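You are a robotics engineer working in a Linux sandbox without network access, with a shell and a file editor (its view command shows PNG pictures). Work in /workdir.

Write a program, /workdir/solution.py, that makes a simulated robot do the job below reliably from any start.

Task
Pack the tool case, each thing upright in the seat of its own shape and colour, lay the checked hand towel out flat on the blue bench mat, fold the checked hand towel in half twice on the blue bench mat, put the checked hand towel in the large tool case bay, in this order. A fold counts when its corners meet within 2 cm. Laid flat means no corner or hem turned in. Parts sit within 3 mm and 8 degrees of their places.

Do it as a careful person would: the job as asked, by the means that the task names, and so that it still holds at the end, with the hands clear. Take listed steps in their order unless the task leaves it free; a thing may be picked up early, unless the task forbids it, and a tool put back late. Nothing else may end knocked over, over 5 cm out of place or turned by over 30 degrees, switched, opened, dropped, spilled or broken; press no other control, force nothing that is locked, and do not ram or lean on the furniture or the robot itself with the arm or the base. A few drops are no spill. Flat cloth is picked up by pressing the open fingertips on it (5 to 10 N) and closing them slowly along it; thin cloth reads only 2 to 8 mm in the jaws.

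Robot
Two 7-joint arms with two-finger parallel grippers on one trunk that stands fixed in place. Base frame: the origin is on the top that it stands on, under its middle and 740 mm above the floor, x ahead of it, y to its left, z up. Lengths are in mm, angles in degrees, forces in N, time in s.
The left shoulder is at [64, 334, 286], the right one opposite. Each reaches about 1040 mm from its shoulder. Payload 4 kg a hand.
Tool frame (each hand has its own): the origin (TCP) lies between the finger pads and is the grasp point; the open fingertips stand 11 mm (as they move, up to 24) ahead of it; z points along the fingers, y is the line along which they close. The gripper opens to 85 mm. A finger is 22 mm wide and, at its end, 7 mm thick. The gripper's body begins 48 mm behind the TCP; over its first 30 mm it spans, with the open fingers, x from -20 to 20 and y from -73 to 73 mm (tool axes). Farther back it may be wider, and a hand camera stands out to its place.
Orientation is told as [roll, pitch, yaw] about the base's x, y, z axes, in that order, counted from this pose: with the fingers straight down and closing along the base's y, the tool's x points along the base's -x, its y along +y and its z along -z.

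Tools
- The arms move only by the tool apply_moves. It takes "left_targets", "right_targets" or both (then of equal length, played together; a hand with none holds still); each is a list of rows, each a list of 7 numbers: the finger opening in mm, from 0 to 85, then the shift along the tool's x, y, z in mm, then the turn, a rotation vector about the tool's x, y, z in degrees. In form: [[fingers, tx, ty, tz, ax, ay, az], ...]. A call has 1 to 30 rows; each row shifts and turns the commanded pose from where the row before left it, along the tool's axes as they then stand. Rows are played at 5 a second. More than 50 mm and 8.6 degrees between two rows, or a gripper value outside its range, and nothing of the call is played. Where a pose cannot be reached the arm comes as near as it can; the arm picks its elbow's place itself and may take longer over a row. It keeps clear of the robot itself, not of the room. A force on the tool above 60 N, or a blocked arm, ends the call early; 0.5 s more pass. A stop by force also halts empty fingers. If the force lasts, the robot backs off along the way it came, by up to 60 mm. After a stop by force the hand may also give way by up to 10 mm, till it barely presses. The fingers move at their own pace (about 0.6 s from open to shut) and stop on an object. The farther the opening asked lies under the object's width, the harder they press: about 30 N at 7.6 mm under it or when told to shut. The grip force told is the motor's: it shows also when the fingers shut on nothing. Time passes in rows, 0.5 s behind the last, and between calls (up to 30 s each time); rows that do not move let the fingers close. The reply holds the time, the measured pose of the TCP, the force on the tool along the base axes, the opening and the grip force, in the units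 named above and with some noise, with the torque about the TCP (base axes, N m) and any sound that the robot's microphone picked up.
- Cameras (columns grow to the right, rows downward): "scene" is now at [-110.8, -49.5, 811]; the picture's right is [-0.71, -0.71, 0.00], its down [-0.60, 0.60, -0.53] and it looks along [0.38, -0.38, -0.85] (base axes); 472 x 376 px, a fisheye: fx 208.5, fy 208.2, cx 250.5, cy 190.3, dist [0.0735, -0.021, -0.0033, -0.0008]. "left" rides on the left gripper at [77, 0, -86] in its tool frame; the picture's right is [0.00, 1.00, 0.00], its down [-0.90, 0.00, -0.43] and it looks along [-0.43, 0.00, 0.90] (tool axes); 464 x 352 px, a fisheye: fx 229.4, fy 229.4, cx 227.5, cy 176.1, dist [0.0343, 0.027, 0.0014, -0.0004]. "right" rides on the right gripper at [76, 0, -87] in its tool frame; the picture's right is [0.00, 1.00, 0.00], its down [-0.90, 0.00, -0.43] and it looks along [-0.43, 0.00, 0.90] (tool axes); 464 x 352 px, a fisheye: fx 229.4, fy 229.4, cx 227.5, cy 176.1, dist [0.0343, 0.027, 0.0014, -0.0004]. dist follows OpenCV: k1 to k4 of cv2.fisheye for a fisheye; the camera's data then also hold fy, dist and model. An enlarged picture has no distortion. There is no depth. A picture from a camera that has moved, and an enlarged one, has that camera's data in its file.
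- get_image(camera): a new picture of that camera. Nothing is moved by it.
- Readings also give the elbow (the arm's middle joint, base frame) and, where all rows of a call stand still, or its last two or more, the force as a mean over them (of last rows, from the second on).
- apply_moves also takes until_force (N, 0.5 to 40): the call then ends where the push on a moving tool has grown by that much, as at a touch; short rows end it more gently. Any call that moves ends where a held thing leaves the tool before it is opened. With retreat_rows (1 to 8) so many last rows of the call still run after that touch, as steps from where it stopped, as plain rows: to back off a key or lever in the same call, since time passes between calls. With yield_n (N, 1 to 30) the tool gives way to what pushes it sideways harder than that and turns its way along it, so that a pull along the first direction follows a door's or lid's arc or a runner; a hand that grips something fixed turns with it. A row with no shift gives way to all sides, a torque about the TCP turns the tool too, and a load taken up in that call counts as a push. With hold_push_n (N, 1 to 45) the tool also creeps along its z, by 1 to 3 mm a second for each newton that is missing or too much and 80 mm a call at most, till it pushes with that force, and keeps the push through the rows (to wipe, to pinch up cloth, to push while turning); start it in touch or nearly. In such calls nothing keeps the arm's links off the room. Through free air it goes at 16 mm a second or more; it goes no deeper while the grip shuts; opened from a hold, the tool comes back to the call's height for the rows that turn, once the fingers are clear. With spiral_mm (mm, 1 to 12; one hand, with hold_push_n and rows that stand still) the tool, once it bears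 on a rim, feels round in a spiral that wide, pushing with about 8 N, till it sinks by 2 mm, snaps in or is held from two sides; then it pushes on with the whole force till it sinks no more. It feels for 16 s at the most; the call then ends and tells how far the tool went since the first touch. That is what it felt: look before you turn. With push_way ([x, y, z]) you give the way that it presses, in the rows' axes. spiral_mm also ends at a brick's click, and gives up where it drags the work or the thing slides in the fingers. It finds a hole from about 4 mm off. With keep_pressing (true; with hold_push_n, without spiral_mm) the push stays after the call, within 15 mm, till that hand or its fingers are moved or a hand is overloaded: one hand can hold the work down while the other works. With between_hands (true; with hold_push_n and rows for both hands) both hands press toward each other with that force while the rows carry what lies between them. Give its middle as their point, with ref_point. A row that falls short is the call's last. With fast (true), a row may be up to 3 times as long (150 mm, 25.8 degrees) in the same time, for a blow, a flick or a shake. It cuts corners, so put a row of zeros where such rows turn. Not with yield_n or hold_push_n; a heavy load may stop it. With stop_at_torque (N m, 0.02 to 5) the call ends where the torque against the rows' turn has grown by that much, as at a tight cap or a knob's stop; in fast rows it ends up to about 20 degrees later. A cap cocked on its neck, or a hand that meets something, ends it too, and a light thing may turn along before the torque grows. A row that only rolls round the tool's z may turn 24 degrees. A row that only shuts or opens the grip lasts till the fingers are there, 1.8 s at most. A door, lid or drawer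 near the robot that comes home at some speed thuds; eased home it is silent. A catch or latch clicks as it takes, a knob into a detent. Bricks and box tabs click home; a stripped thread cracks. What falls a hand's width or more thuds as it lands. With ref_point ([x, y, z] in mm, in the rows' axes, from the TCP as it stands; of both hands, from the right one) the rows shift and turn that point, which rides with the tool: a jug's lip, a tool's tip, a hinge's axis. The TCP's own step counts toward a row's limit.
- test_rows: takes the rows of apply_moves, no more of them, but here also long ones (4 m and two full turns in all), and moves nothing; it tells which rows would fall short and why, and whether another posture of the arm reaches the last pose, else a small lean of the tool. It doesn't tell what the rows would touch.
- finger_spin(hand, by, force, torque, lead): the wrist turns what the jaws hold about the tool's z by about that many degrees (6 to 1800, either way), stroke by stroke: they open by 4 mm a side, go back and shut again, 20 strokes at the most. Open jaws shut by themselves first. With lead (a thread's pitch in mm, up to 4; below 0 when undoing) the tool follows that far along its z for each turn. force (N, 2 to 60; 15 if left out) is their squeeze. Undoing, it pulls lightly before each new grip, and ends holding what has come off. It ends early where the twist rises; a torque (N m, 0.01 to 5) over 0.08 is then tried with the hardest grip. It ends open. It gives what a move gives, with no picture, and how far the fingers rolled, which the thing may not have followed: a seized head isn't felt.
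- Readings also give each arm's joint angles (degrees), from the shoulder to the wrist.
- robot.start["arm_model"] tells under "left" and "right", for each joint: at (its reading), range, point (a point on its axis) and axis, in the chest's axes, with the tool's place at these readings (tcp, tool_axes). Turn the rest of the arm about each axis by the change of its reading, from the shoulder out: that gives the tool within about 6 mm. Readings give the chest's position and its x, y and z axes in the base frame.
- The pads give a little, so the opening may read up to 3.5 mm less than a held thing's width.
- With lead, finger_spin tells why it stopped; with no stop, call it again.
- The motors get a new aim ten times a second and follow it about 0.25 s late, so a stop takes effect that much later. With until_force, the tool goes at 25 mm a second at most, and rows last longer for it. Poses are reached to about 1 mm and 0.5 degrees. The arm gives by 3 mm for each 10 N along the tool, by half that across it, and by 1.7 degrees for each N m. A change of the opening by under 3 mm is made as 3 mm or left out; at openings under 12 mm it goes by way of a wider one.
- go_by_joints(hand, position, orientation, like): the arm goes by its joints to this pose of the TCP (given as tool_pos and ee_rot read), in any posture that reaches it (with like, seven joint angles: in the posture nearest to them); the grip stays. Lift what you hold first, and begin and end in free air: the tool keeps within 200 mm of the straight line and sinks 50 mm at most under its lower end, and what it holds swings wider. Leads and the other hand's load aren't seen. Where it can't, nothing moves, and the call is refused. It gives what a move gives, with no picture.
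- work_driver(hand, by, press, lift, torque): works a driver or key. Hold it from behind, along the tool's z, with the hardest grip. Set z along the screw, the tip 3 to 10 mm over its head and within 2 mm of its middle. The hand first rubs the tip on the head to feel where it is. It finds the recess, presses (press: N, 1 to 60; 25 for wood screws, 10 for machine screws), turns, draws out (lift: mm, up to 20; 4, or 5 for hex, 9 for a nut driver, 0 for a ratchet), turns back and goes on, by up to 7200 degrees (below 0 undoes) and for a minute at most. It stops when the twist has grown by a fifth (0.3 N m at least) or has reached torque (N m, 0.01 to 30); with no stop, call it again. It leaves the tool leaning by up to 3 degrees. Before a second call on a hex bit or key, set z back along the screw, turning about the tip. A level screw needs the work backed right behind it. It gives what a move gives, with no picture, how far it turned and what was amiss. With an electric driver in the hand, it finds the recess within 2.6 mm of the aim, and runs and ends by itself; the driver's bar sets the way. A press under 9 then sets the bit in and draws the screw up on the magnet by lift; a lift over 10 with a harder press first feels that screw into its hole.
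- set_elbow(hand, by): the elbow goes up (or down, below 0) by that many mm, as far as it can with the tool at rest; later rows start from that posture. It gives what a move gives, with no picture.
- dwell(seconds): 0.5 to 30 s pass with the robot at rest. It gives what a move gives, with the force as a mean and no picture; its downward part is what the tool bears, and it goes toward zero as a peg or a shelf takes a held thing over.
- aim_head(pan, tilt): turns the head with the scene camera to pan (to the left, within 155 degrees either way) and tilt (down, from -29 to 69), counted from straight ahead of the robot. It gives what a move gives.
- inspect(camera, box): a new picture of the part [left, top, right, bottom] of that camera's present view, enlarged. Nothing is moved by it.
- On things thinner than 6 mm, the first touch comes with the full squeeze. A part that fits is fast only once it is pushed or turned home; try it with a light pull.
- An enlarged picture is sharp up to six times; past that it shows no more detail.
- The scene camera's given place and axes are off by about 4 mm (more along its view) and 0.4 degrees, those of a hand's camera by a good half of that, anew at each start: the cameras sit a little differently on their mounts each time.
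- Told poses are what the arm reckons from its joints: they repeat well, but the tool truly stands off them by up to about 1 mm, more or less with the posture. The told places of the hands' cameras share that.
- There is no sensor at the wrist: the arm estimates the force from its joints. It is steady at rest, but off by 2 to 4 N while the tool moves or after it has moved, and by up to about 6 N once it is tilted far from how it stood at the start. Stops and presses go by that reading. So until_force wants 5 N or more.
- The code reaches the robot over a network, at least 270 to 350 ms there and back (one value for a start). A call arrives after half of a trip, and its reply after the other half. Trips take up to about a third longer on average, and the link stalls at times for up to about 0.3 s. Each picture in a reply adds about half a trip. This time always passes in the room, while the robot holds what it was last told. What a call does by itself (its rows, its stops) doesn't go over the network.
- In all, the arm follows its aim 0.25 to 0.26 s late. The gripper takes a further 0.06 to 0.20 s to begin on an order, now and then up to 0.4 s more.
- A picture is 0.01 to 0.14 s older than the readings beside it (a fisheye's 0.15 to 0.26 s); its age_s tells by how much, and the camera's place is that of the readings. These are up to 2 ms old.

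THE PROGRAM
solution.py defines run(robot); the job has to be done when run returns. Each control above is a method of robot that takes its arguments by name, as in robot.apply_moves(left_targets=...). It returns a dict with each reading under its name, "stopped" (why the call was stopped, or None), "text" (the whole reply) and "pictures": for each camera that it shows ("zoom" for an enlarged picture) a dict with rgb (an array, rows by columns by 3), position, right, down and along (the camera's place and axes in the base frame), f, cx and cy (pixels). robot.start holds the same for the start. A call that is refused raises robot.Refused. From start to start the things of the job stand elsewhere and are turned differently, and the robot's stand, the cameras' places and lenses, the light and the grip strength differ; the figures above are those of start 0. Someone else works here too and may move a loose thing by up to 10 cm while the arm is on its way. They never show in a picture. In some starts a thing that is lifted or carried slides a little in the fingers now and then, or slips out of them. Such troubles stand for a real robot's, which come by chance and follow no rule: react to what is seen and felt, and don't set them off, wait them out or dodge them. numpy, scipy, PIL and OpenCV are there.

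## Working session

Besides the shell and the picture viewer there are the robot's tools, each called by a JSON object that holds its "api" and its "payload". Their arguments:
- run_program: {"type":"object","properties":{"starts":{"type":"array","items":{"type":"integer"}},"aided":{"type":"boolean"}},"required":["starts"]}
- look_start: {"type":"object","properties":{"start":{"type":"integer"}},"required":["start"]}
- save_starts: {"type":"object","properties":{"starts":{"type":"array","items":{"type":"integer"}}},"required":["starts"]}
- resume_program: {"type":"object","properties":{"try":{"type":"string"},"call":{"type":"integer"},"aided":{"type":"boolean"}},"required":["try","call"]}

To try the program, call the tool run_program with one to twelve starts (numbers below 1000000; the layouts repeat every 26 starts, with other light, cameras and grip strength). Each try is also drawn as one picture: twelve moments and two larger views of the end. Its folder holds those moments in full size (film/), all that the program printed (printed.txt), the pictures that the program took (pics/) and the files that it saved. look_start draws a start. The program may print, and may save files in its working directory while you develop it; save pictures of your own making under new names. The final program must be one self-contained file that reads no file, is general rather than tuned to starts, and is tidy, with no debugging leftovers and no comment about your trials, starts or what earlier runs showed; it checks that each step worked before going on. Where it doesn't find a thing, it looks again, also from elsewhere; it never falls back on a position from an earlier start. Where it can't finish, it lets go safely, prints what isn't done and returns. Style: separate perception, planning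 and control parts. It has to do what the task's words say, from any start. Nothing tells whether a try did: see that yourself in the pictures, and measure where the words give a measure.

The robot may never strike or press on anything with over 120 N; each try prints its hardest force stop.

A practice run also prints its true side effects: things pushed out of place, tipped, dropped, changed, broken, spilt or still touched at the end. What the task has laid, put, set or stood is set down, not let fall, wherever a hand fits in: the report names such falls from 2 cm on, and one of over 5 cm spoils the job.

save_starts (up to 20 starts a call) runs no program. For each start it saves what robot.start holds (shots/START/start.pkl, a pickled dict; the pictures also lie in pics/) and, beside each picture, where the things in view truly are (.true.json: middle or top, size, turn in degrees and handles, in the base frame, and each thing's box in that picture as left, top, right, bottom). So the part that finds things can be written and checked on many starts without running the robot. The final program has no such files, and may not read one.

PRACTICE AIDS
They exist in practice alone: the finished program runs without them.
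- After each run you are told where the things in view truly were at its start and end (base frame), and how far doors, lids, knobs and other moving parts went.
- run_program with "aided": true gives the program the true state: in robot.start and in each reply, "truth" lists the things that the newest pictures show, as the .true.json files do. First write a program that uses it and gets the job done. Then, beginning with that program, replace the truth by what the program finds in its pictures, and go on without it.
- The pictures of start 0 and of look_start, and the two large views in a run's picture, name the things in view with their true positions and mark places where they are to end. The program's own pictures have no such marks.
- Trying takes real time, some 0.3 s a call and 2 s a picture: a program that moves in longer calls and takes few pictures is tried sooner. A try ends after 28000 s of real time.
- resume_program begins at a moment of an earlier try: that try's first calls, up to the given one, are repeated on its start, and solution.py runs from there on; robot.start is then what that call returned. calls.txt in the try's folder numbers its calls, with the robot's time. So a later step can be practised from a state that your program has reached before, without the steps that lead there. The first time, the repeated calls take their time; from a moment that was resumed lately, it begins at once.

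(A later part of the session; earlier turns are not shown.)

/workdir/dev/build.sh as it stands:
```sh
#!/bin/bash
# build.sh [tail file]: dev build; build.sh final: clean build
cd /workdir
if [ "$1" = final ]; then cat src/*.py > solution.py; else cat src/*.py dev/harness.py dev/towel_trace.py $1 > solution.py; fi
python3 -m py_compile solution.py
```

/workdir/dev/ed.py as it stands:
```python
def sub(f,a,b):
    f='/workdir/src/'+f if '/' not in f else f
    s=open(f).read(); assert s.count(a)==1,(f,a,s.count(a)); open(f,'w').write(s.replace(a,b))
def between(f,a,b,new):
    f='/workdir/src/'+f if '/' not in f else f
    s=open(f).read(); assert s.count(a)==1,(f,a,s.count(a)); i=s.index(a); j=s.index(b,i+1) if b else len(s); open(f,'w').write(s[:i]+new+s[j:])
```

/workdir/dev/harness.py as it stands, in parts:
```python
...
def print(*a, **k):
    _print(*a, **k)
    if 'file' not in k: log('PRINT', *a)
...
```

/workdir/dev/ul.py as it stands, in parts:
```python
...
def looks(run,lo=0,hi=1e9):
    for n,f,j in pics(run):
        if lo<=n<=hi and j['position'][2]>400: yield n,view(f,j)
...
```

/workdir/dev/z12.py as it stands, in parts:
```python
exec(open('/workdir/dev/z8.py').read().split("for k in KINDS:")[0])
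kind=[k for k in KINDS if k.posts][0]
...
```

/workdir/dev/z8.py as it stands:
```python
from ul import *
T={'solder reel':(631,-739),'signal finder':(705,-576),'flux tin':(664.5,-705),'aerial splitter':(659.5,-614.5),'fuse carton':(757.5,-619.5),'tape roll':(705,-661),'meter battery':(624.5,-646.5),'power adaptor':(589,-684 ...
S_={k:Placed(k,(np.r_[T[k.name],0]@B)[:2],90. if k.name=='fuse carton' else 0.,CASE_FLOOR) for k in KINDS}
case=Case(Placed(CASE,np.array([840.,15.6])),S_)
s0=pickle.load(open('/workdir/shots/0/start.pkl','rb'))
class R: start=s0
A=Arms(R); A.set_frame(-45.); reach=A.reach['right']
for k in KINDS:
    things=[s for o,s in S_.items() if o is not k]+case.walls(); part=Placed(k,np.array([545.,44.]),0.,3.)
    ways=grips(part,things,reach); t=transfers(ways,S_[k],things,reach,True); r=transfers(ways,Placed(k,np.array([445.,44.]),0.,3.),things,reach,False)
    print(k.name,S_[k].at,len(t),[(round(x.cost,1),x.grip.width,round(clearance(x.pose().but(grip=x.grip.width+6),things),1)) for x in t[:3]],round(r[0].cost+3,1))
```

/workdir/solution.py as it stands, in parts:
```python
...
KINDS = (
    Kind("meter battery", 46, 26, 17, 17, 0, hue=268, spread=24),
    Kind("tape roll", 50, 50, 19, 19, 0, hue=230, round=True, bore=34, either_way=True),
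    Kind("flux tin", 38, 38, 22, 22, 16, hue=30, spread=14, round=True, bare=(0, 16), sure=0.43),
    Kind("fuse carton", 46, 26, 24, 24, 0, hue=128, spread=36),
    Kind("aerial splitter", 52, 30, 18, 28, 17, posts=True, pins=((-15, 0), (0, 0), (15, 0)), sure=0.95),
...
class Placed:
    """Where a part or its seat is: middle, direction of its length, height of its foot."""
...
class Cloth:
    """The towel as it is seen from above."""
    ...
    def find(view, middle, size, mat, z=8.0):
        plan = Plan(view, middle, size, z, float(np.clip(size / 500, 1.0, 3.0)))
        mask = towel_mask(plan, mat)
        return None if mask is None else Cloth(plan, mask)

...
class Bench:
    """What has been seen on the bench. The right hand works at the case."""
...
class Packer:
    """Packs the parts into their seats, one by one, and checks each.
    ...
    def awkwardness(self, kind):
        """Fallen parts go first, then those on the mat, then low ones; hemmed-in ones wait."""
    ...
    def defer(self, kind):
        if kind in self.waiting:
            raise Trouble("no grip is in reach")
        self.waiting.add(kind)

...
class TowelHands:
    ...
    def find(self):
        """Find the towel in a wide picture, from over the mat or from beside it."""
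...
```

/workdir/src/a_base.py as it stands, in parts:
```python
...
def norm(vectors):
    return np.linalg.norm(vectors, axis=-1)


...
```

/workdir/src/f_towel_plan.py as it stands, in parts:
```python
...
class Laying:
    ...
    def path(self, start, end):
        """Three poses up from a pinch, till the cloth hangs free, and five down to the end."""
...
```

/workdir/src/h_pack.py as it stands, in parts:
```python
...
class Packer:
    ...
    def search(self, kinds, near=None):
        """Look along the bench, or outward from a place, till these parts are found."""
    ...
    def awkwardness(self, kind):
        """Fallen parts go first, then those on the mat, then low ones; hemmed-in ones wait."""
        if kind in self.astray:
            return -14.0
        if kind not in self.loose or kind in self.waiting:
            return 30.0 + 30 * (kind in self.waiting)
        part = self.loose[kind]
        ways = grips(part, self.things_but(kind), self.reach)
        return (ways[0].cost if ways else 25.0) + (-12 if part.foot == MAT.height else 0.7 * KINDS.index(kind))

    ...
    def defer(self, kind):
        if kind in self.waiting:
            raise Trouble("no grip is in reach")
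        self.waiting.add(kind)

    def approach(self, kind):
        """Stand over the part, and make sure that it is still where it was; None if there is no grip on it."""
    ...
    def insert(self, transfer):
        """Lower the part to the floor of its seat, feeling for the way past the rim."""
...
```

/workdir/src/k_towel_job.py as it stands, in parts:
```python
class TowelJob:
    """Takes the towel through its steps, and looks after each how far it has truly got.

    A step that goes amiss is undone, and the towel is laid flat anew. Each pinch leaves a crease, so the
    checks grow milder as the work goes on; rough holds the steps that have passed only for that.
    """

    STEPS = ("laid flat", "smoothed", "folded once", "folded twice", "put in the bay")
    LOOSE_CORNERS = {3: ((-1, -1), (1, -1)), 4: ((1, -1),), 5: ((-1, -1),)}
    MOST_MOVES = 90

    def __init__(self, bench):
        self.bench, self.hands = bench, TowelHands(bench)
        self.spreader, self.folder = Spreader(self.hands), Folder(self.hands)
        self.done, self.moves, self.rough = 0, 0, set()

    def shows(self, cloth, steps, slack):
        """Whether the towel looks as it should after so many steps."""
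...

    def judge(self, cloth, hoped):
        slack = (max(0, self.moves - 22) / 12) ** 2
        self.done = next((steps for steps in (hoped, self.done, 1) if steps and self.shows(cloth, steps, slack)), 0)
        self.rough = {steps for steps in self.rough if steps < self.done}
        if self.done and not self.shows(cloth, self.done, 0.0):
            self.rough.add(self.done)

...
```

View /workdir/view/a.png

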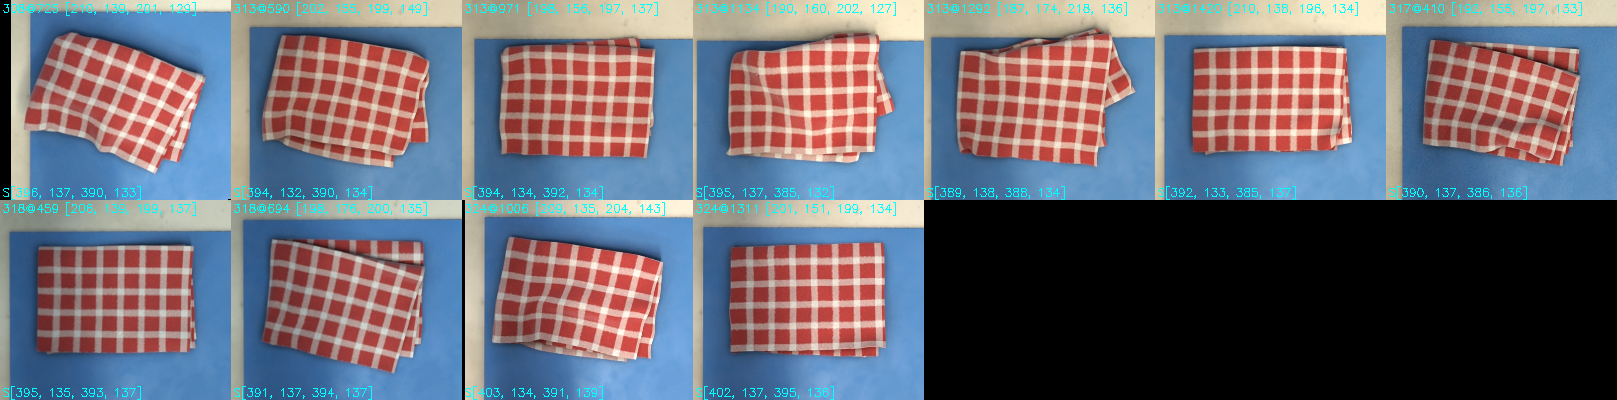

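```bash
cd /workdir && for s in 124_start313 124_start317 124_start318 124_start319 124_start324 123_start308; do echo $s; cat runs/$s/printed.txt; done; cd dev; python3 - <<'E'
import re
for run,ns in (('124_start313',(590,765,971,1134,1292,1420,1570)),('124_start317',(410,610)),('124_start318',(459,694,808)),('124_start315',(410,)),('124_start324',(660,1006,1311))):
    L=[l.split() for l in open(f'/workdir/runs/{run}/calls.txt')]
    import glob,os,json
    P=sorted(int(os.path.basename(f).split('_')[0]) for f in glob.glob(f'/workdir/runs/{run}/pics/*.json'))
    P=[p for p in P if p>0]
    idx=[i for i,l in enumerate(L) if l[3] in('inspect','get_image')]
    assert len(idx)==len(P),(len(idx),len(P))
    for n in ns:
        k=P.index(n); a,b=idx[k-1],idx[k]
        print(run[-3:],n,' '.join(f"{L[i][3][:2]}{float(L[i][1])-float(L[i-1][1]):.1f}" for i in range(a+1,b)))
E
```

```text
124_start313
aerial splitter: it didn't go into its seat
signal finder: a move was stopped: stopped in row 4 (right hand): the held thing left the tool; the commanded pose is now the measured one
towel, to be laid flat: the fingers hold no cloth
towel, to be laid flat: the fingers hold no cloth
The case is packed, and the folded towel lies in its bay.
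124_start317
towel, to be laid flat: a move was stopped: stopped in row 4 (left hand): the held thing left the tool; the commanded pose is now the measured one
The case is packed, and the folded towel lies in its bay.
124_start318
The case is packed, and the folded towel lies in its bay.
124_start319
towel, to be laid flat: a move was stopped: stopped in row 30 (right hand): the held thing left the tool; the commanded pose is now the measured one
The case is packed, and the folded towel lies in its bay.
124_start324
towel, to be laid flat: the fingers hold no cloth
towel, to be laid flat: the fingers hold no cloth
towel, to be laid flat: a move was stopped: stopped in row 4 (right hand): the held thing left the tool; the commanded pose is now the measured one
Not done: the towel may be only roughly laid flat; the towel may be only roughly smoothed; the towel may be only roughly folded twice; the towel may be only roughly put in the bay.
123_start308
towel, to be laid flat: the fingers hold too little cloth
towel, to be laid flat: a move was stopped: stopped in row 3 (left hand): the held thing left the tool; the commanded pose is now the measured one
towel, to be laid flat: the fingers hold too little cloth
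The case is packed, and the folded towel lies in its bay.
313 590 ap1.6 ap1.9 ap2.2 ap4.3 ap2.0 ap4.3 ap1.6 ap2.0 ap1.1 ap1.8 ap1.7 ap8.5 ap1.6 ap3.2 dw1.4 ap2.6 ap3.5 ap1.5 ap2.1 ap4.2 te0.4 ap3.8 dw1.4
313 765 ap1.4 ap2.6 ap2.2 ap4.3 ap2.0 ap4.5 ap1.7 ap3.0 dw1.4 ap2.8 ap3.6 ap1.5 ap2.2 ap4.5 te0.4 ap4.8 dw1.3
313 971 ap1.5 ap2.2 ap2.2 ap3.9 ap1.8 ap4.5 ap1.8 ap2.9 dw1.3 ap2.7 ap3.5 ap1.5 ap2.2 ap4.2 te0.4 ap4.0 dw1.4
313 1134 ap1.6 ap1.9 ap2.3 ap9.7 ap2.0 ap8.5 ap1.8 ap2.0 ap1.1 ap2.2 ap1.6 ap4.2 ap1.7 ap2.9 dw1.3 ap2.7 ap3.5 ap2.2 ap2.0 ap4.3 te0.4 ap4.1 dw1.4
313 1292 ap2.2 ap1.9 ap2.2 ap4.3 ap1.9 ap9.0 ap1.7 ap1.9 ap1.1 ap2.2 ap1.8 ap8.3 ap1.6 ap3.0 dw1.4 ap2.7 ap3.5 ap1.6 ap2.8 ap4.3 te0.3 ap4.1 dw1.3
313 1420 ap1.5 ap1.9 ap2.2 ap4.3 ap1.8 ap8.5 ap1.7 ap2.8 dw1.4 ap2.8 ap3.5 ap1.5 ap2.0 ap4.3 te0.4 ap4.0 dw1.4
313 1570 ap1.5 ap2.0 ap2.2 ap8.5 ap1.8 ap8.3 ap1.8 ap2.9 dw1.3 ap2.9 ap3.4 ap1.5 ap2.1 ap4.2 te0.4 ap3.8 dw1.4
317 410 ap1.5 ap1.9 ap2.2 ap4.3 ap1.9 ap8.3 ap1.6 ap2.0 ap1.2 ap1.8 ap1.7 ap3.7 ap1.8 ap2.9 dw1.4 ap2.7 ap3.5 ap1.5 ap2.1 ap4.3 te0.3 ap4.1 dw1.4
317 610 ap1.6 ap1.8 ap2.3 ap4.9 ap1.9 ap8.3 ap1.6 ap3.1 dw1.4 ap2.7 ap3.5 ap1.7 ap2.0 ap4.3 te0.4 ap4.1 dw1.4
318 459 ap1.6 ap1.9 ap1.6 ap4.3 ap1.8 ap8.7 ap1.6 ap2.9 dw1.3 ap2.9 ap3.4 ap1.5 ap2.2 ap4.2 te0.4 ap4.0 dw1.3
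318 694 ap1.5 ap2.2 ap1.7 ap8.4 ap2.0 ap4.5 ap1.6 ap2.0 ap1.0 ap1.9 ap1.6 ap9.4 ap1.7 ap2.8 dw1.4 ap2.6 ap3.5 ap1.4 ap2.1 ap4.2 te0.4 ap4.0 dw1.4
318 808 ap1.4 ap1.8 ap1.7 ap9.6 ap2.6 ap4.3 ap1.6 ap2.0 ap1.0 ap1.9 ap1.7 ap3.6 ap1.6 ap2.9 dw1.3 ap2.7 ap3.5 ap1.4 ap2.0 ap4.3 te0.3 ap4.1 dw1.3
315 410 ap1.4 ap1.8 ap2.3 ap4.3 ap1.8 ap4.6 ap1.7 ap2.8 dw1.3 ap2.6 ap3.5 ap1.5 ap2.1 ap4.2 te0.3 ap3.8 dw1.3
324 660 ap1.6 ap1.9 ap1.6 ap9.5 ap1.8 ap4.5 ap1.7 ap2.8 dw1.4 ap2.6 ap3.5 ap1.6 ap2.0 ap4.3 te0.3 ap3.9 dw1.3
324 1006 ap1.6 ap2.1 ap2.5 ap8.4 ap1.9 ap9.4 ap1.7 ap1.9 ap1.0 ap1.9 ap1.6 ap4.3 ap1.6 ap2.9 dw1.3 ap2.7 ap3.4 ap1.5 ap2.1 ap4.2 te0.4 ap3.8 dw1.4
324 1311 ap1.6 ap1.9 ap1.6 ap8.5 ap1.9 ap5.2 ap1.7 ap2.8 dw1.4 ap2.6 ap3.5 ap1.5 ap2.0 ap4.4 te0.4 ap3.8 dw1.4
```

```bash
cd /workdir; cat dev/towel_trace.py | head -60; ls runs | cut -d_ -f1 | uniq -c | tail -22 | tr '\n' ' '; grep -c . runs/122_*/printed.txt; grep -n -i "fold_across" -A28 runs/122_start3/printed.txt | head -70 | cut -c1-220
```

```text
SHOW_TOWEL[0]=True
trace('plan',lambda o:f"{o[0].name} worth {o[0].worth:.2f} "+' '.join(f"{p.at} s{p.tip.sure:.1f} dtrue {norm(tr('checked hand towel')[:,:2]-p.tip.at).min() if TRUTH else -1:.0f}" for p in o[0].pinches if p.tip)+f" body {o[0].body}",Spreader)
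trace('look',lambda c:f"spread {c.spread:.2f} flat {c.lies_flat(8.5)} rect {np.hstack(rectangle(c.outline))}",TowelHands)
trace('correction',lambda s:s,TowelHands)
def resumed(robot):
    s0=pickle.load(open(f'/workdir/shots/{START%26}/start.pkl','rb'))
    robot.start=dict(robot.r.dwell(seconds=.5),arm_model=s0['arm_model'])
    arms=Arms(robot); arms.set_frame(-45.); bench=Bench(arms)
    for h in HANDS: arms.grip[h]=min(85.,arms.width(h)) if arms.state[h+'_gripper_force']<1.5 else 0.
    bench.mat=Placed(MAT,np.array([425.,44.5])); bench.case=Case(Placed(CASE,np.array([840.,15.6])),{KINDS[0]:Placed(KINDS[0],np.array([950.,0]))})
    return arms,bench
def corners_now(tag=''):
    if not TRUTH: return log('CORNERS',tag)
    c=tr('checked hand towel'); t=TRUTH['checked hand towel']; d=norm(c[:,None]-c[None]); d2=norm(c[:,None,:2]-c[None,:,:2]); near=d<70
    log('CORNERS',tag,np.round(c).astype(int).tolist(),f"gap3 {d[near].max():.0f} gap2 {d2[near].max():.0f} open {t['lies_open']} top {t['top_z']}")
trace('sighted',lambda s:s.edge,TowelHands)
trace('slide',lambda s:'',Spreader)
def rel(tag):
    if TRUTH.get('checked hand towel'): log('AT',tag,np.round(tr('checked hand towel')).astype(int).tolist(),[(_A[0].width(h),round(_A[0].state[h+'_gripper_force'])) for h in HANDS])
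def _after(name):
    f=getattr(TowelHands,name)
    def _w(s,*a,**k):
        try: return f(s,*a,**k)
        finally:
            g=sys._getframe(1); names=[]
            while g: names.append(g.f_code.co_name); g=g.f_back
            w=[n for n in names if n in('fold_lengthwise','fold_across','stow')]
            if w: rel(w[0][-6:]+' '+name)
    setattr(TowelHands,name,_w)
for _n in('pinch','gather','carry','release'): _after(_n)
def side_view(H,at,psi,r=110,z=10,h='right'):
    arms=H.arms
    p=arms.reach[h].unwound(Pose(at_height(at-150*unit(psi),95),psi,30*unit(psi),85))
    if arms.can({h:over(arms.pose(h),p)}): arms.go({h:over(arms.pose(h),p)}); arms.close_view(h,at,r,z)
def pairs(tag,body):
    """offset of the upper corner from the lower one: outward, sideways(+u or +v), dz"""
    c=tr('checked hand towel'); d=norm(c[:,None]-c[None])+np.eye(4)*999; o=[]
    for i in np.argsort(c[:,0]):
        j=np.argmin(d[i])
        if (i,j) not in o and (j,i) not in o: o.append((i,j))
    log('PAIRS',tag,[(int(i),int(j),np.round(c[i]).astype(int).tolist(),np.round(c[j]-c[i]).astype(int).tolist()) for i,j in o],'top',TRUTH['checked hand towel']['top_z'])
def scene_snap(arms,at,r=130,z=10):
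    if not hasattr(arms,'sv'): arms.sv=arms._view(arms.robot.get_image(camera='scene')['pictures']['scene'],'scene')
    px=arms.sv.pixels(at_height(at+r*unit(np.arange(0,360,45.)),z)); c=px.mean(0); s=max(np.ptp(px,axis=0).max(),60)/2
    arms.robot.inspect(camera='scene',box=[int(x) for x in (*(c-s),*(c+s))])
def pat(H,spots,psi,o=70,f=8):
    arms=H.arms
    P={h:arms.reach[h].eased(arms.reach[h].unwound(Pose(at_height(a,MAT.height+tip_reach(o)+6),psi,grip=o)),12) for h,a in spots.items()}
    arms.go({h:[p.shifted(z=35)] for h,p in P.items()})
    arms.move({h:[p.shifted(z=-4)] for h,p in P.items()},8.,until_force=f)
    arms.go({h:[p.shifted(z=35)] for h,p in P.items()})
def profile(H,at):
    arms=H.arms; p=arms.reach['left'].unwound(Pose(at_height(at-[55,0],110),0.,30*ALONG,85))
    if arms.can({'left':[p]}): arms.go({'left':[p]}); arms.close_view('left',at,75,10)
_hs=Cloth.curls
def _heights(s,other):
    o=_hs(s,other)
    t=tr('checked hand towel'); log('HEIGHTS',[(int(round(t[norm(t[:,:2]-q)<45,2].max(initial=0))) if TRUTH else 0,round(float(h))) for q,h in zip(s.corners(ALONG),o)])
    return o
Cloth.curls=_heights
      1 103       1 104      12 105      12 106       1 107       1 108       1 109       1 110      12 111       1 112      12 113       1 114       1 115      12 116      12 117      12 118       1 119       1 120       1 121      12 122      12 123      12 124 runs/122_start15/printed.txt:3
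runs/122_start17/printed.txt:2
runs/122_start204/printed.txt:3
runs/122_start206/printed.txt:2
runs/122_start207/printed.txt:1
runs/122_start208/printed.txt:3
runs/122_start209/printed.txt:3
runs/122_start211/printed.txt:3
runs/122_start23/printed.txt:2
runs/122_start3/printed.txt:3
runs/122_start5/printed.txt:4
runs/122_start8/printed.txt:1
```

```bash
cd /workdir && grep -l "across carry" runs/1*/*.txt | wc -l; ls runs/118_start*/ | head -12; grep -h -A12 "across gather" $(grep -l "across carry" runs/118*/*.txt | head -1) | head -30 | cut -c1-200; cat > dev/z14.py <<'E'
import glob,re
for f in sorted(glob.glob('/workdir/runs/1*/*.txt')):
    t=open(f).read()
    if 'across carry' not in t or int(f.split('/')[3][:3])<105: continue
    seq=[];L=t.split('\n')
    for i,l in enumerate(L):
        m=re.search(r'AT across (\w+).*\[\(([\d.-]+), (\d+)\), \(([\d.-]+), (\d+)\)\]',l)
        if m:
            seq.append(f"{m[1][0]}{m[4]}" if float(m[4])<15 and m[1]!='release' else '')
            if m[1]=='release':
                c=eval(re.search(r'release (\[\[.*?\]\])',l)[1]); import numpy as np; c=np.array(c); d=np.linalg.norm(c[:,None]-c[None],axis=-1).max()
                print(f.split('/')[3],' '.join(s for s in seq if s),'gap',round(d)); seq=[]
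E
python3 dev/z14.py
```

```text
74
runs/118_start200/:
calls.txt
film
film.png
log.txt
pics
printed.txt
solution.py
views

runs/118_start201/:
calls.txt
[793|853|c452] AT across gather [[621, 47, 6], [623, 47, 4], [236, 56, 10], [237, 56, 12]] [(4.8, 7), (40.8, 0)]
[795|858|c453] _go2<carry l [430.8 140.4  77.1 269.3  -0.3 -29.5   0. ] e[-3.2 -1.1 -8.7  0.1] w4.4 gf5.7 F[-0.8  0.1 -2.1] j[52, 58, 21, 66, -51, 71, -62] el234 
[795|858|c453] AT across carry [[619, 54, 6], [621, 54, 4], [236, 64, 10], [238, 63, 12]] [(4.4, 6), (40.8, 0)]
[804|895|c454] gather<fold_across r [429.8  45.6  29.4 269.4   0.2   0.7   0. ] e[ 0.3  1.8 -0.2  0.2] w5.1 gf6.8 F[ 1.5 -1.2 25.7] j[14, 31, 2, 137, -7, 12, 40] el-13 
[804|895|c454] AT across gather [[606, 46, 5], [609, 48, 4], [250, 58, 9], [252, 57, 11]] [(4.4, 6), (5.1, 7)]
[806|902|c455] _go2<carry l [434.2 157.4  85.8 269.1   0.2 -29.9   0. ] e[ 0.   0.3  0.  -0.1] w4.1 gf5.7 F[-1.4 -2.3 -1. ] j[50, 58, 21, 65, -51, 72, -61] el245 r [429.2  44.8  75.7 269.4   0.1   0.4
[806|902|c455] AT across carry [[597, 43, 5], [601, 44, 4], [259, 55, 10], [261, 55, 12]] [(4.1, 6), (4.4, 4)]
[809|912|c456] _go2<carry l [505.6 182.5 232.5 270.1   1.8 -30.6   0. ] e[-0.5 -0.9 -0.7  0.1] w4.1 gf5.4 F[-1.5 -3.2 -0.9] j[43, 62, 21, 25, -49, 97, -83] el293 r [506.6  66.8 231.8 269.8  -0.1  -0.1
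[809|912|c456] AT across carry [[540, 51, 33], [506, 63, 23], [498, 58, 22], [483, 55, 30]] [(4.1, 5), (4.4, 4)]
[813|926|c458] _go2<carry l [420.6 184.  189.4 269.7  14.8 -29.9   0. ] e[ 0.4  0.7  0.  -0.3] w4.1 gf5.7 F[-0.6 -3.5 -0.4] j[50, 40, 21, 82, -54, 61, -52] el256 r [420.4  67.4 187.9 270.4  15.1   0.2
[813|926|c458] AT across carry [[491, 52, 4], [487, 57, 4], [478, 53, 4], [467, 50, 4]] [(4.1, 6), (4.1, 4)]
[816|937|c459] _go2<carry l [244.3 182.5  34.2 270.   29.9 -29.8   0. ] e[ 1.  -0.4 -0.4 -0. ] w4.1 gf6.1 F[ 2.3 -3.5  1.7] j[43, 46, 13, 137, -122, 52, 41] el288 r [241.9  66.2  32.4 269.6  30.   -0.
[816|937|c459] AT across carry [[434, 49, 10], [444, 54, 4], [438, 51, 4], [430, 48, 4]] [(4.1, 6), (5.1, 7)]
[818|940|c460] release<lay l [258.4 184.9  42.8 270.4  30.1 -29.6  34. ] e[-0.6  0.2  0.5  0.5] w34.3 gf0.1 F[-0.4 -0.1  0. ] j[43, 45, 12, 135, -120, 49, 37] el289 r [256.8  65.9  40.9 269.7  29.8  -
[820|942|c461] release<lay l [222.5 186.4 129.2 269.6  30.1 -29.9  34. ] e[-0.4  0.6 -0.8 -0.3] w34.0 gf0.0 F[-0.  -1.8 -1.8] j[41, 27, 11, 139, -105, 41, 22] el296 r [219.4  66.6 130.  269.7  30.   -
[820|942|c461] AT across release [[434, 49, 10], [445, 55, 4], [438, 50, 4], [430, 48, 4]] [(34.0, 0), (34.0, 0)]
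[824|944|c462] _go2<park l [ 72.6 298.9 329.6 180.1  -0.1  -0.2  34. ] e[ 0.   0.6 -0.4  0.1] w34.0 gf0.0 F[ 2.7 -0.6 -2.3] j[51, -7, 11, 108, 1, 78, 3] el290 
105_start10 g6.4 c6.1 c6.1 c6.1 c6.4 gap 24
105_start2 g5.5 c3.5 c3.5 c3.5 c4.0 gap 63
105_start3 g6.4 c5.1 c5.1 c5.1 c5.1 gap 13
105_start4 g8.5 c4.4 c4.4 c4.4 c4.4 gap 17
105_start6 g10.8 c10.3 c10.3 c10.8 c10.8 gap 53
105_start7 g6.8 c4.8 c4.8 c4.4 c4.4 gap 39
105_start8 g6.3 c4.4 c4.4 c4.4 c4.8 gap 18
106_start1 g4.7 c4.7 c4.7 c4.3 c4.7 gap 9
106_start1 g4.3 c3.9 c3.9 c3.9 c3.5 gap 20
106_start12 g5.9 c5.9 c5.9 c5.1 c5.1 gap 12
106_start13 g3.6 c3.6 c3.6 c3.6 c4.0 gap 16
106_start15 g4.8 c2.4 g6.0 c5.2 c5.2 c5.2 c5.2 gap 12
106_start5 g6.8 c3.6 c3.6 c3.6 c4.0 gap 17
106_start6 g8.7 c4.4 c4.4 c4.4 c4.8 gap 26
111_start0 g4.5 c4.5 c4.5 c4.5 c4.5 gap 24
111_start0 g5.2 c3.2 c3.2 c3.2 c3.5 gap 33
111_start11 g5.1 c4.4 c4.4 c4.4 c5.1 gap 22
111_start16 g5.6 c2.4 c2.4 c2.4 c2.4 gap 93
111_start17 g4.4 c4.4 c4.4 c4.4 c4.4 gap 20
111_start17 g3.2 c2.8 c2.8 c2.8 c3.2 gap 54
111_start18 g6.0 c4.8 c4.8 c4.8 c4.8 gap 12
111_start19 g2.9 c2.3 c2.3 c2.3 c2.3 gap 45
111_start2 g6.0 c3.5 c3.5 c3.5 c4.0 gap 17
111_start20 g5.6 c2.4 c2.4 c2.4 c2.4 gap 95
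111_start3 g7.2 c4.5 c4.5 c4.5 c4.5 gap 12
111_start3 g2.4 c2.4 c2.4 c2.4 c2.4 gap 92
111_start6 g3.9 c2.3 c2.3 c2.3 c2.3 gap 92
111_start6 g3.9 c3.9 c3.9 c3.9 c3.9 gap 25
111_start7 g6.5 c4.1 c4.1 c4.1 c4.4 gap 13
111_start7 g6.5 c5.1 c5.1 c5.1 c4.8 gap 12
111_start9 g5.1 c4.5 c4.8 c4.8 c5.8 gap 15
111_start9 g4.8 c4.8 c4.8 c4.8 c4.8 gap 27
112_start0 g6.0 c4.8 c4.8 c4.8 c4.8 gap 17
113_start0 g6.8 c6.8 c6.8 c6.8 c6.5 gap 7
113_start1 g5.1 c4.7 c4.7 c4.7 c4.7 gap 10
113_start10 g3.8 c2.9 c2.9 c2.9 c2.9 gap 120
113_start11 g4.0 c2.5 c2.5 c2.5 c2.5 gap 101
113_start11 g3.2 c3.2 c3.2 c3.2 c3.6 gap 13
113_start17 g5.2 c4.8 c4.8 c4.8 c4.8 gap 11
113_start17 g6.4 c6.0 c4.8 c4.8 c4.8 gap 26
113_start18 g6.0 c3.6 c3.6 c3.6 c4.1 gap 14
113_start3 g6.4 c6.1 c6.1 c5.6 c4.8 gap 13
113_start4 g3.7 c3.1 c3.1 c3.1 c4.1 gap 17
113_start7 g5.1 c2.4 c2.4 c2.4 c2.4 gap 97
113_start8 g6.7 c3.7 c3.7 c3.3 c4.1 gap 26
113_start9 g6.4 c6.1 c6.1 c4.8 c4.8 gap 13
116_start10 g6.1 c5.8 c5.8 c5.8 c5.8 gap 14
116_start15 g6.0 c5.2 c5.2 c5.2 c5.2 gap 24
116_start2 g7.2 c6.0 c4.0 c4.0 c4.8 gap 13
116_start21 g4.5 c4.0 c4.0 c4.0 c4.5 gap 8
116_start22 g3.9 c3.9 c3.9 c3.9 c3.9 gap 14
116_start23 g3.6 c3.2 c3.2 c3.2 c3.6 gap 16
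116_start24 g6.4 c6.0 c6.0 c4.8 c5.2 gap 8
116_start4 g6.8 c6.1 c6.1 c6.1 c6.5 gap 9
116_start5 g6.5 c4.9 c4.3 c4.3 c4.0 gap 24
118_start200 g5.1 c4.4 c4.4 c4.1 c5.1 gap 17
118_start202 g5.5 c4.7 c4.7 c4.7 c5.1 gap 19
118_start203 g4.1 c4.1 c4.1 c4.1 c4.4 gap 14
118_start204 g5.0 c4.3 c4.3 c4.3 c4.3 gap 30
118_start205 g6.2 c5.1 c3.9 c3.9 c4.3 gap 9
118_start206 g3.1 c3.1 c3.1 c3.1 c3.5 gap 12
118_start206 g3.1 c3.1 c3.1 c3.1 c3.5 gap 11
118_start206 g4.5 c4.5 c4.5 c4.5 c4.5 gap 45
118_start207 g8.3 c6.5 c6.5 c6.5 c6.5 gap 23
118_start208 g3.9 c3.9 c3.9 c3.9 c3.9 gap 16
118_start209 g6.9 c4.5 c4.5 c4.5 c5.1 gap 18
118_start210 g6.4 c6.1 c6.1 c4.9 c5.2 gap 12
118_start211 g3.5 c3.1 c3.1 c3.1 c3.1 gap 62
121_start23 g3.6 c3.2 c3.2 c3.2 c3.6 gap 14
122_start15 g6.0 c4.3 c4.3 c4.3 c4.8 gap 17
122_start204 g4.3 c4.3 c4.3 c4.0 c4.3 gap 15
122_start206 g3.8 c3.1 c3.1 c2.8 c2.8 gap 27
122_start207 g7.6 c6.5 c6.5 c6.5 c6.5 gap 12
122_start208 g3.9 c3.9 c3.9 c3.9 c3.9 gap 17
122_start209 g8.4 c3.6 c3.6 c3.6 c3.9 gap 30
122_start23 g6.0 c5.2 c5.2 c5.2 c5.2 gap 17
122_start3 g3.5 c3.2 c3.5 c3.5 c4.0 gap 21
122_start5 g5.2 c3.2 c3.2 c3.2 c3.6 gap 49
122_start8 g3.7 c3.3 c3.3 c3.3 c3.7 gap 17
```

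```bash
cd /workdir && python3 - <<'E'
import sys; sys.path.insert(0,'dev')
from ed import *
sub('k_towel_job.py','''    def judge(self, cloth, hoped):
        slack = (max(0, self.moves - 22) / 12) ** 2
        self.done = next((steps for steps in (hoped, self.done, 1) if steps and self.shows(cloth, steps, slack)), 0)
''','''    def slack(self, steps):
        """How much milder a check has grown. The folds have a measure to meet, and stay strict for longer."""
        return (max(0, self.moves - (22 if steps < 3 else 42)) / 11) ** 2

    def judge(self, cloth, hoped):
        self.done = next((steps for steps in (hoped, self.done, 1)
                          if steps and self.shows(cloth, steps, self.slack(steps))), 0)
''')
sub('k_towel_job.py','MOST_MOVES = 90','MOST_MOVES = 80')
sub('h_pack.py','''        if kind not in self.loose or kind in self.waiting:
            return 30.0 + 30 * (kind in self.waiting)
''','''        if kind in self.waiting:
            return 60.0
        if kind not in self.loose:
            return 30.0
''')
E
dev/build.sh final; diff <(cat old_src_124/*.py) solution.py; python3 -m pyflakes solution.py 2>&1 | head; awk 'length>120' solution.py; ls -l --time-style=full-iso runs/124_start316/pics/{011,202,1001,1203}_zoom.png runs/124_start315/{calls.txt,solution.py} runs/124_start313/calls.txt runs/124_start316/calls.txt runs/124_start324/calls.txt runs/124_start318/calls.txt 2>&1 | cut -c24-
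```

```text
508,509c508,511
<     around = like[(beyond > 3) & (beyond < 12)].mean()
<     return max(0.0, like[beyond < -1].mean() - (0.3 if kind.hue is None else 0.8) * around)
---
>     ring = (beyond > 3) & (beyond < 12)
>     if kind.hue is None and gold(plan)[ring].mean() > 0.4:  # the pale dial of the yellow part
>         return 0.0
>     return max(0.0, like[beyond < -1].mean() - (0.3 if kind.hue is None else 0.8) * like[ring].mean())
1934a1937
>     One that can't be gripped for now waits till the others are out of its way.
1939c1942
<         self.loose, self.astray, self.packed = {}, {}, set()
---
>         self.loose, self.astray, self.packed, self.waiting = {}, {}, set(), set()
1994c1997
<                      or other.kind in self.packed or other.score > part.score]
---
>                      or other.kind in self.packed or (part.kind.hue is None and other.score > part.score)]
1997a2001,2002
>             if kind.hue is None and kind in self.loose and ruled_out(self.loose[kind]):
>                 del self.loose[kind]
2014a2020,2021
>         if kind in self.waiting:
>             return 60.0
2029c2036
<         """The best transfer that the arm can make: to the seat, or else to the mat for a new grip."""
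---
>         """The best transfer that the arm can make: to the seat, or else to the mat for a new grip; or None."""
2040c2047
<         raise Trouble("no grip is in reach")
---
>         return None
2048a2056,2057
>         if not transfer:
>             return self.defer(kind)
2060a2070,2074
>     def defer(self, kind):
>         if kind in self.waiting:
>             raise Trouble("no grip is in reach")
>         self.waiting.add(kind)
> 
2062c2076
<         """Stand over the part, and make sure that it is still where it was."""
---
>         """Stand over the part, and make sure that it is still where it was; None if there is no grip on it."""
2067a2082,2083
>             if not transfer:
>                 return None
2218a2235,2237
>             if len(examined) > 5:
>                 break
>         packer.troubles[kind] += 1
2595c2614
<     MOST_MOVES = 90
---
>     MOST_MOVES = 80
2614a2634,2637
>     def slack(self, steps):
>         """How much milder a check has grown. The folds have a measure to meet, and stay strict for longer."""
>         return (max(0, self.moves - (22 if steps < 3 else 42)) / 11) ** 2
> 
2616,2617c2639,2640
<         slack = (max(0, self.moves - 22) / 12) ** 2
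<         self.done = next((steps for steps in (hoped, self.done, 1) if steps and self.shows(cloth, steps, slack)), 0)
---
>         self.done = next((steps for steps in (hoped, self.done, 1)
>                           if steps and self.shows(cloth, steps, self.slack(steps))), 0)
python3.13: No module named pyflakes
/124_start316/pics/1203_zoom.png': No such file or directory
t  34849 1970-01-01 00:00:00.000000000 +0000 runs/124_start313/calls.txt
t   8221 1970-01-01 00:00:00.000000000 +0000 runs/124_start315/calls.txt
t 129588 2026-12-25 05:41:56.280508737 +0000 runs/124_start315/solution.py
t  56282 1970-01-01 00:00:00.000000000 +0000 runs/124_start316/calls.txt
t 268256 1970-01-01 00:00:00.000000000 +0000 runs/124_start316/pics/011_zoom.png
t 238794 1970-01-01 00:00:00.000000000 +0000 runs/124_start316/pics/1001_zoom.png
t 249152 1970-01-01 00:00:00.000000000 +0000 runs/124_start316/pics/202_zoom.png
t  16979 1970-01-01 00:00:00.000000000 +0000 runs/124_start318/calls.txt
t  28641 1970-01-01 00:00:00.000000000 +0000 runs/124_start324/calls.txt
```

```bash
cd /workdir && for d in runs/123_* runs/124_*; do echo $(basename $d) $(wc -l < $d/calls.txt) $(stat -c '%y' $d/solution.py | cut -c12-19) $(stat -c '%z' $d/calls.txt | cut -c12-19); done; stat -c '%y %n' old_src_124 old_src_122; grep -n "def walls" -A6 src/c_things.py | head -3
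```

```text
123_start301 412 03:38:03 03:54:12
123_start302 2729 03:38:05 05:26:35
123_start303 550 03:38:05 03:59:05
123_start304 431 03:38:28 03:54:44
123_start305 752 03:38:25 04:11:08
123_start306 2339 03:38:02 05:23:17
123_start307 1338 03:38:25 04:16:54
123_start308 903 03:38:04 04:16:46
123_start309 404 03:38:28 03:53:21
123_start310 609 03:38:04 04:04:20
123_start311 708 03:38:28 04:01:33
123_start312 438 03:38:28 03:53:47
124_start313 1509 05:41:28 07:06:03
124_start314 450 05:41:27 06:05:16
124_start315 380 05:41:56 05:57:27
124_start316 2488 05:41:28 06:57:16
124_start317 570 05:41:25 06:13:21
124_start318 760 05:41:26 06:25:40
124_start319 691 05:41:58 06:21:14
124_start320 458 05:41:59 06:04:34
124_start321 363 05:41:58 05:58:47
124_start322 387 05:41:59 05:59:40
124_start323 433 05:41:57 06:02:28
124_start324 1253 05:41:28 06:51:22
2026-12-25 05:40:37.383924949 +0000 old_src_124
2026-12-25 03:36:31.241798587 +0000 old_src_122
252:    def walls(self):
253-        side = Kind("wall", CASE.length, CASE_WALL, CASE.height, CASE.height, 0)
254-        end = replace(side, length=CASE_WALL, width=CASE.width)
```

```bash
cd /workdir && python3 - <<'E'
import sys; sys.path.insert(0,'dev')
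from ed import *
sub('k_towel_job.py','MOST_MOVES = 80','MOST_MOVES = 68')
sub('k_towel_job.py','22 if steps < 3 else 42','22 if steps < 3 else 38')
E
dev/build.sh final; cp -r src old_src_125; cd dev; python3 - <<'E'
exec(open('/workdir/dev/z8.py').read().split("for k in KINDS:")[0])
b=Bench(A); b.mat=mat; b.case=case; j=TowelJob(b)
for n,v in looks('124_start321',330):
    c=Cloth.find(v,(470,110),760,mat)
    if c is None or c.spread<.1: c=Cloth.find(v,(765,15),400,mat)
    j.judge(c,j.done+1); print(n,j.done,j.rough)
pk=Packer(b); k=KINDS[0]; pk.loose[k]=Placed(k,np.array([600.,-200])); print(pk.awkwardness(k)); pk.defer(k); print(pk.awkwardness(k))
try: pk.defer(k)
except Trouble as t: print(t)
E
grep -n "open(\|pickle\|truth" ../solution.py
```

```text
337 1 set()
342 2 set()
347 2 set()
368 3 set()
393 4 set()
413 5 set()
0.003975000841041285
60.0
no grip is in reach
```

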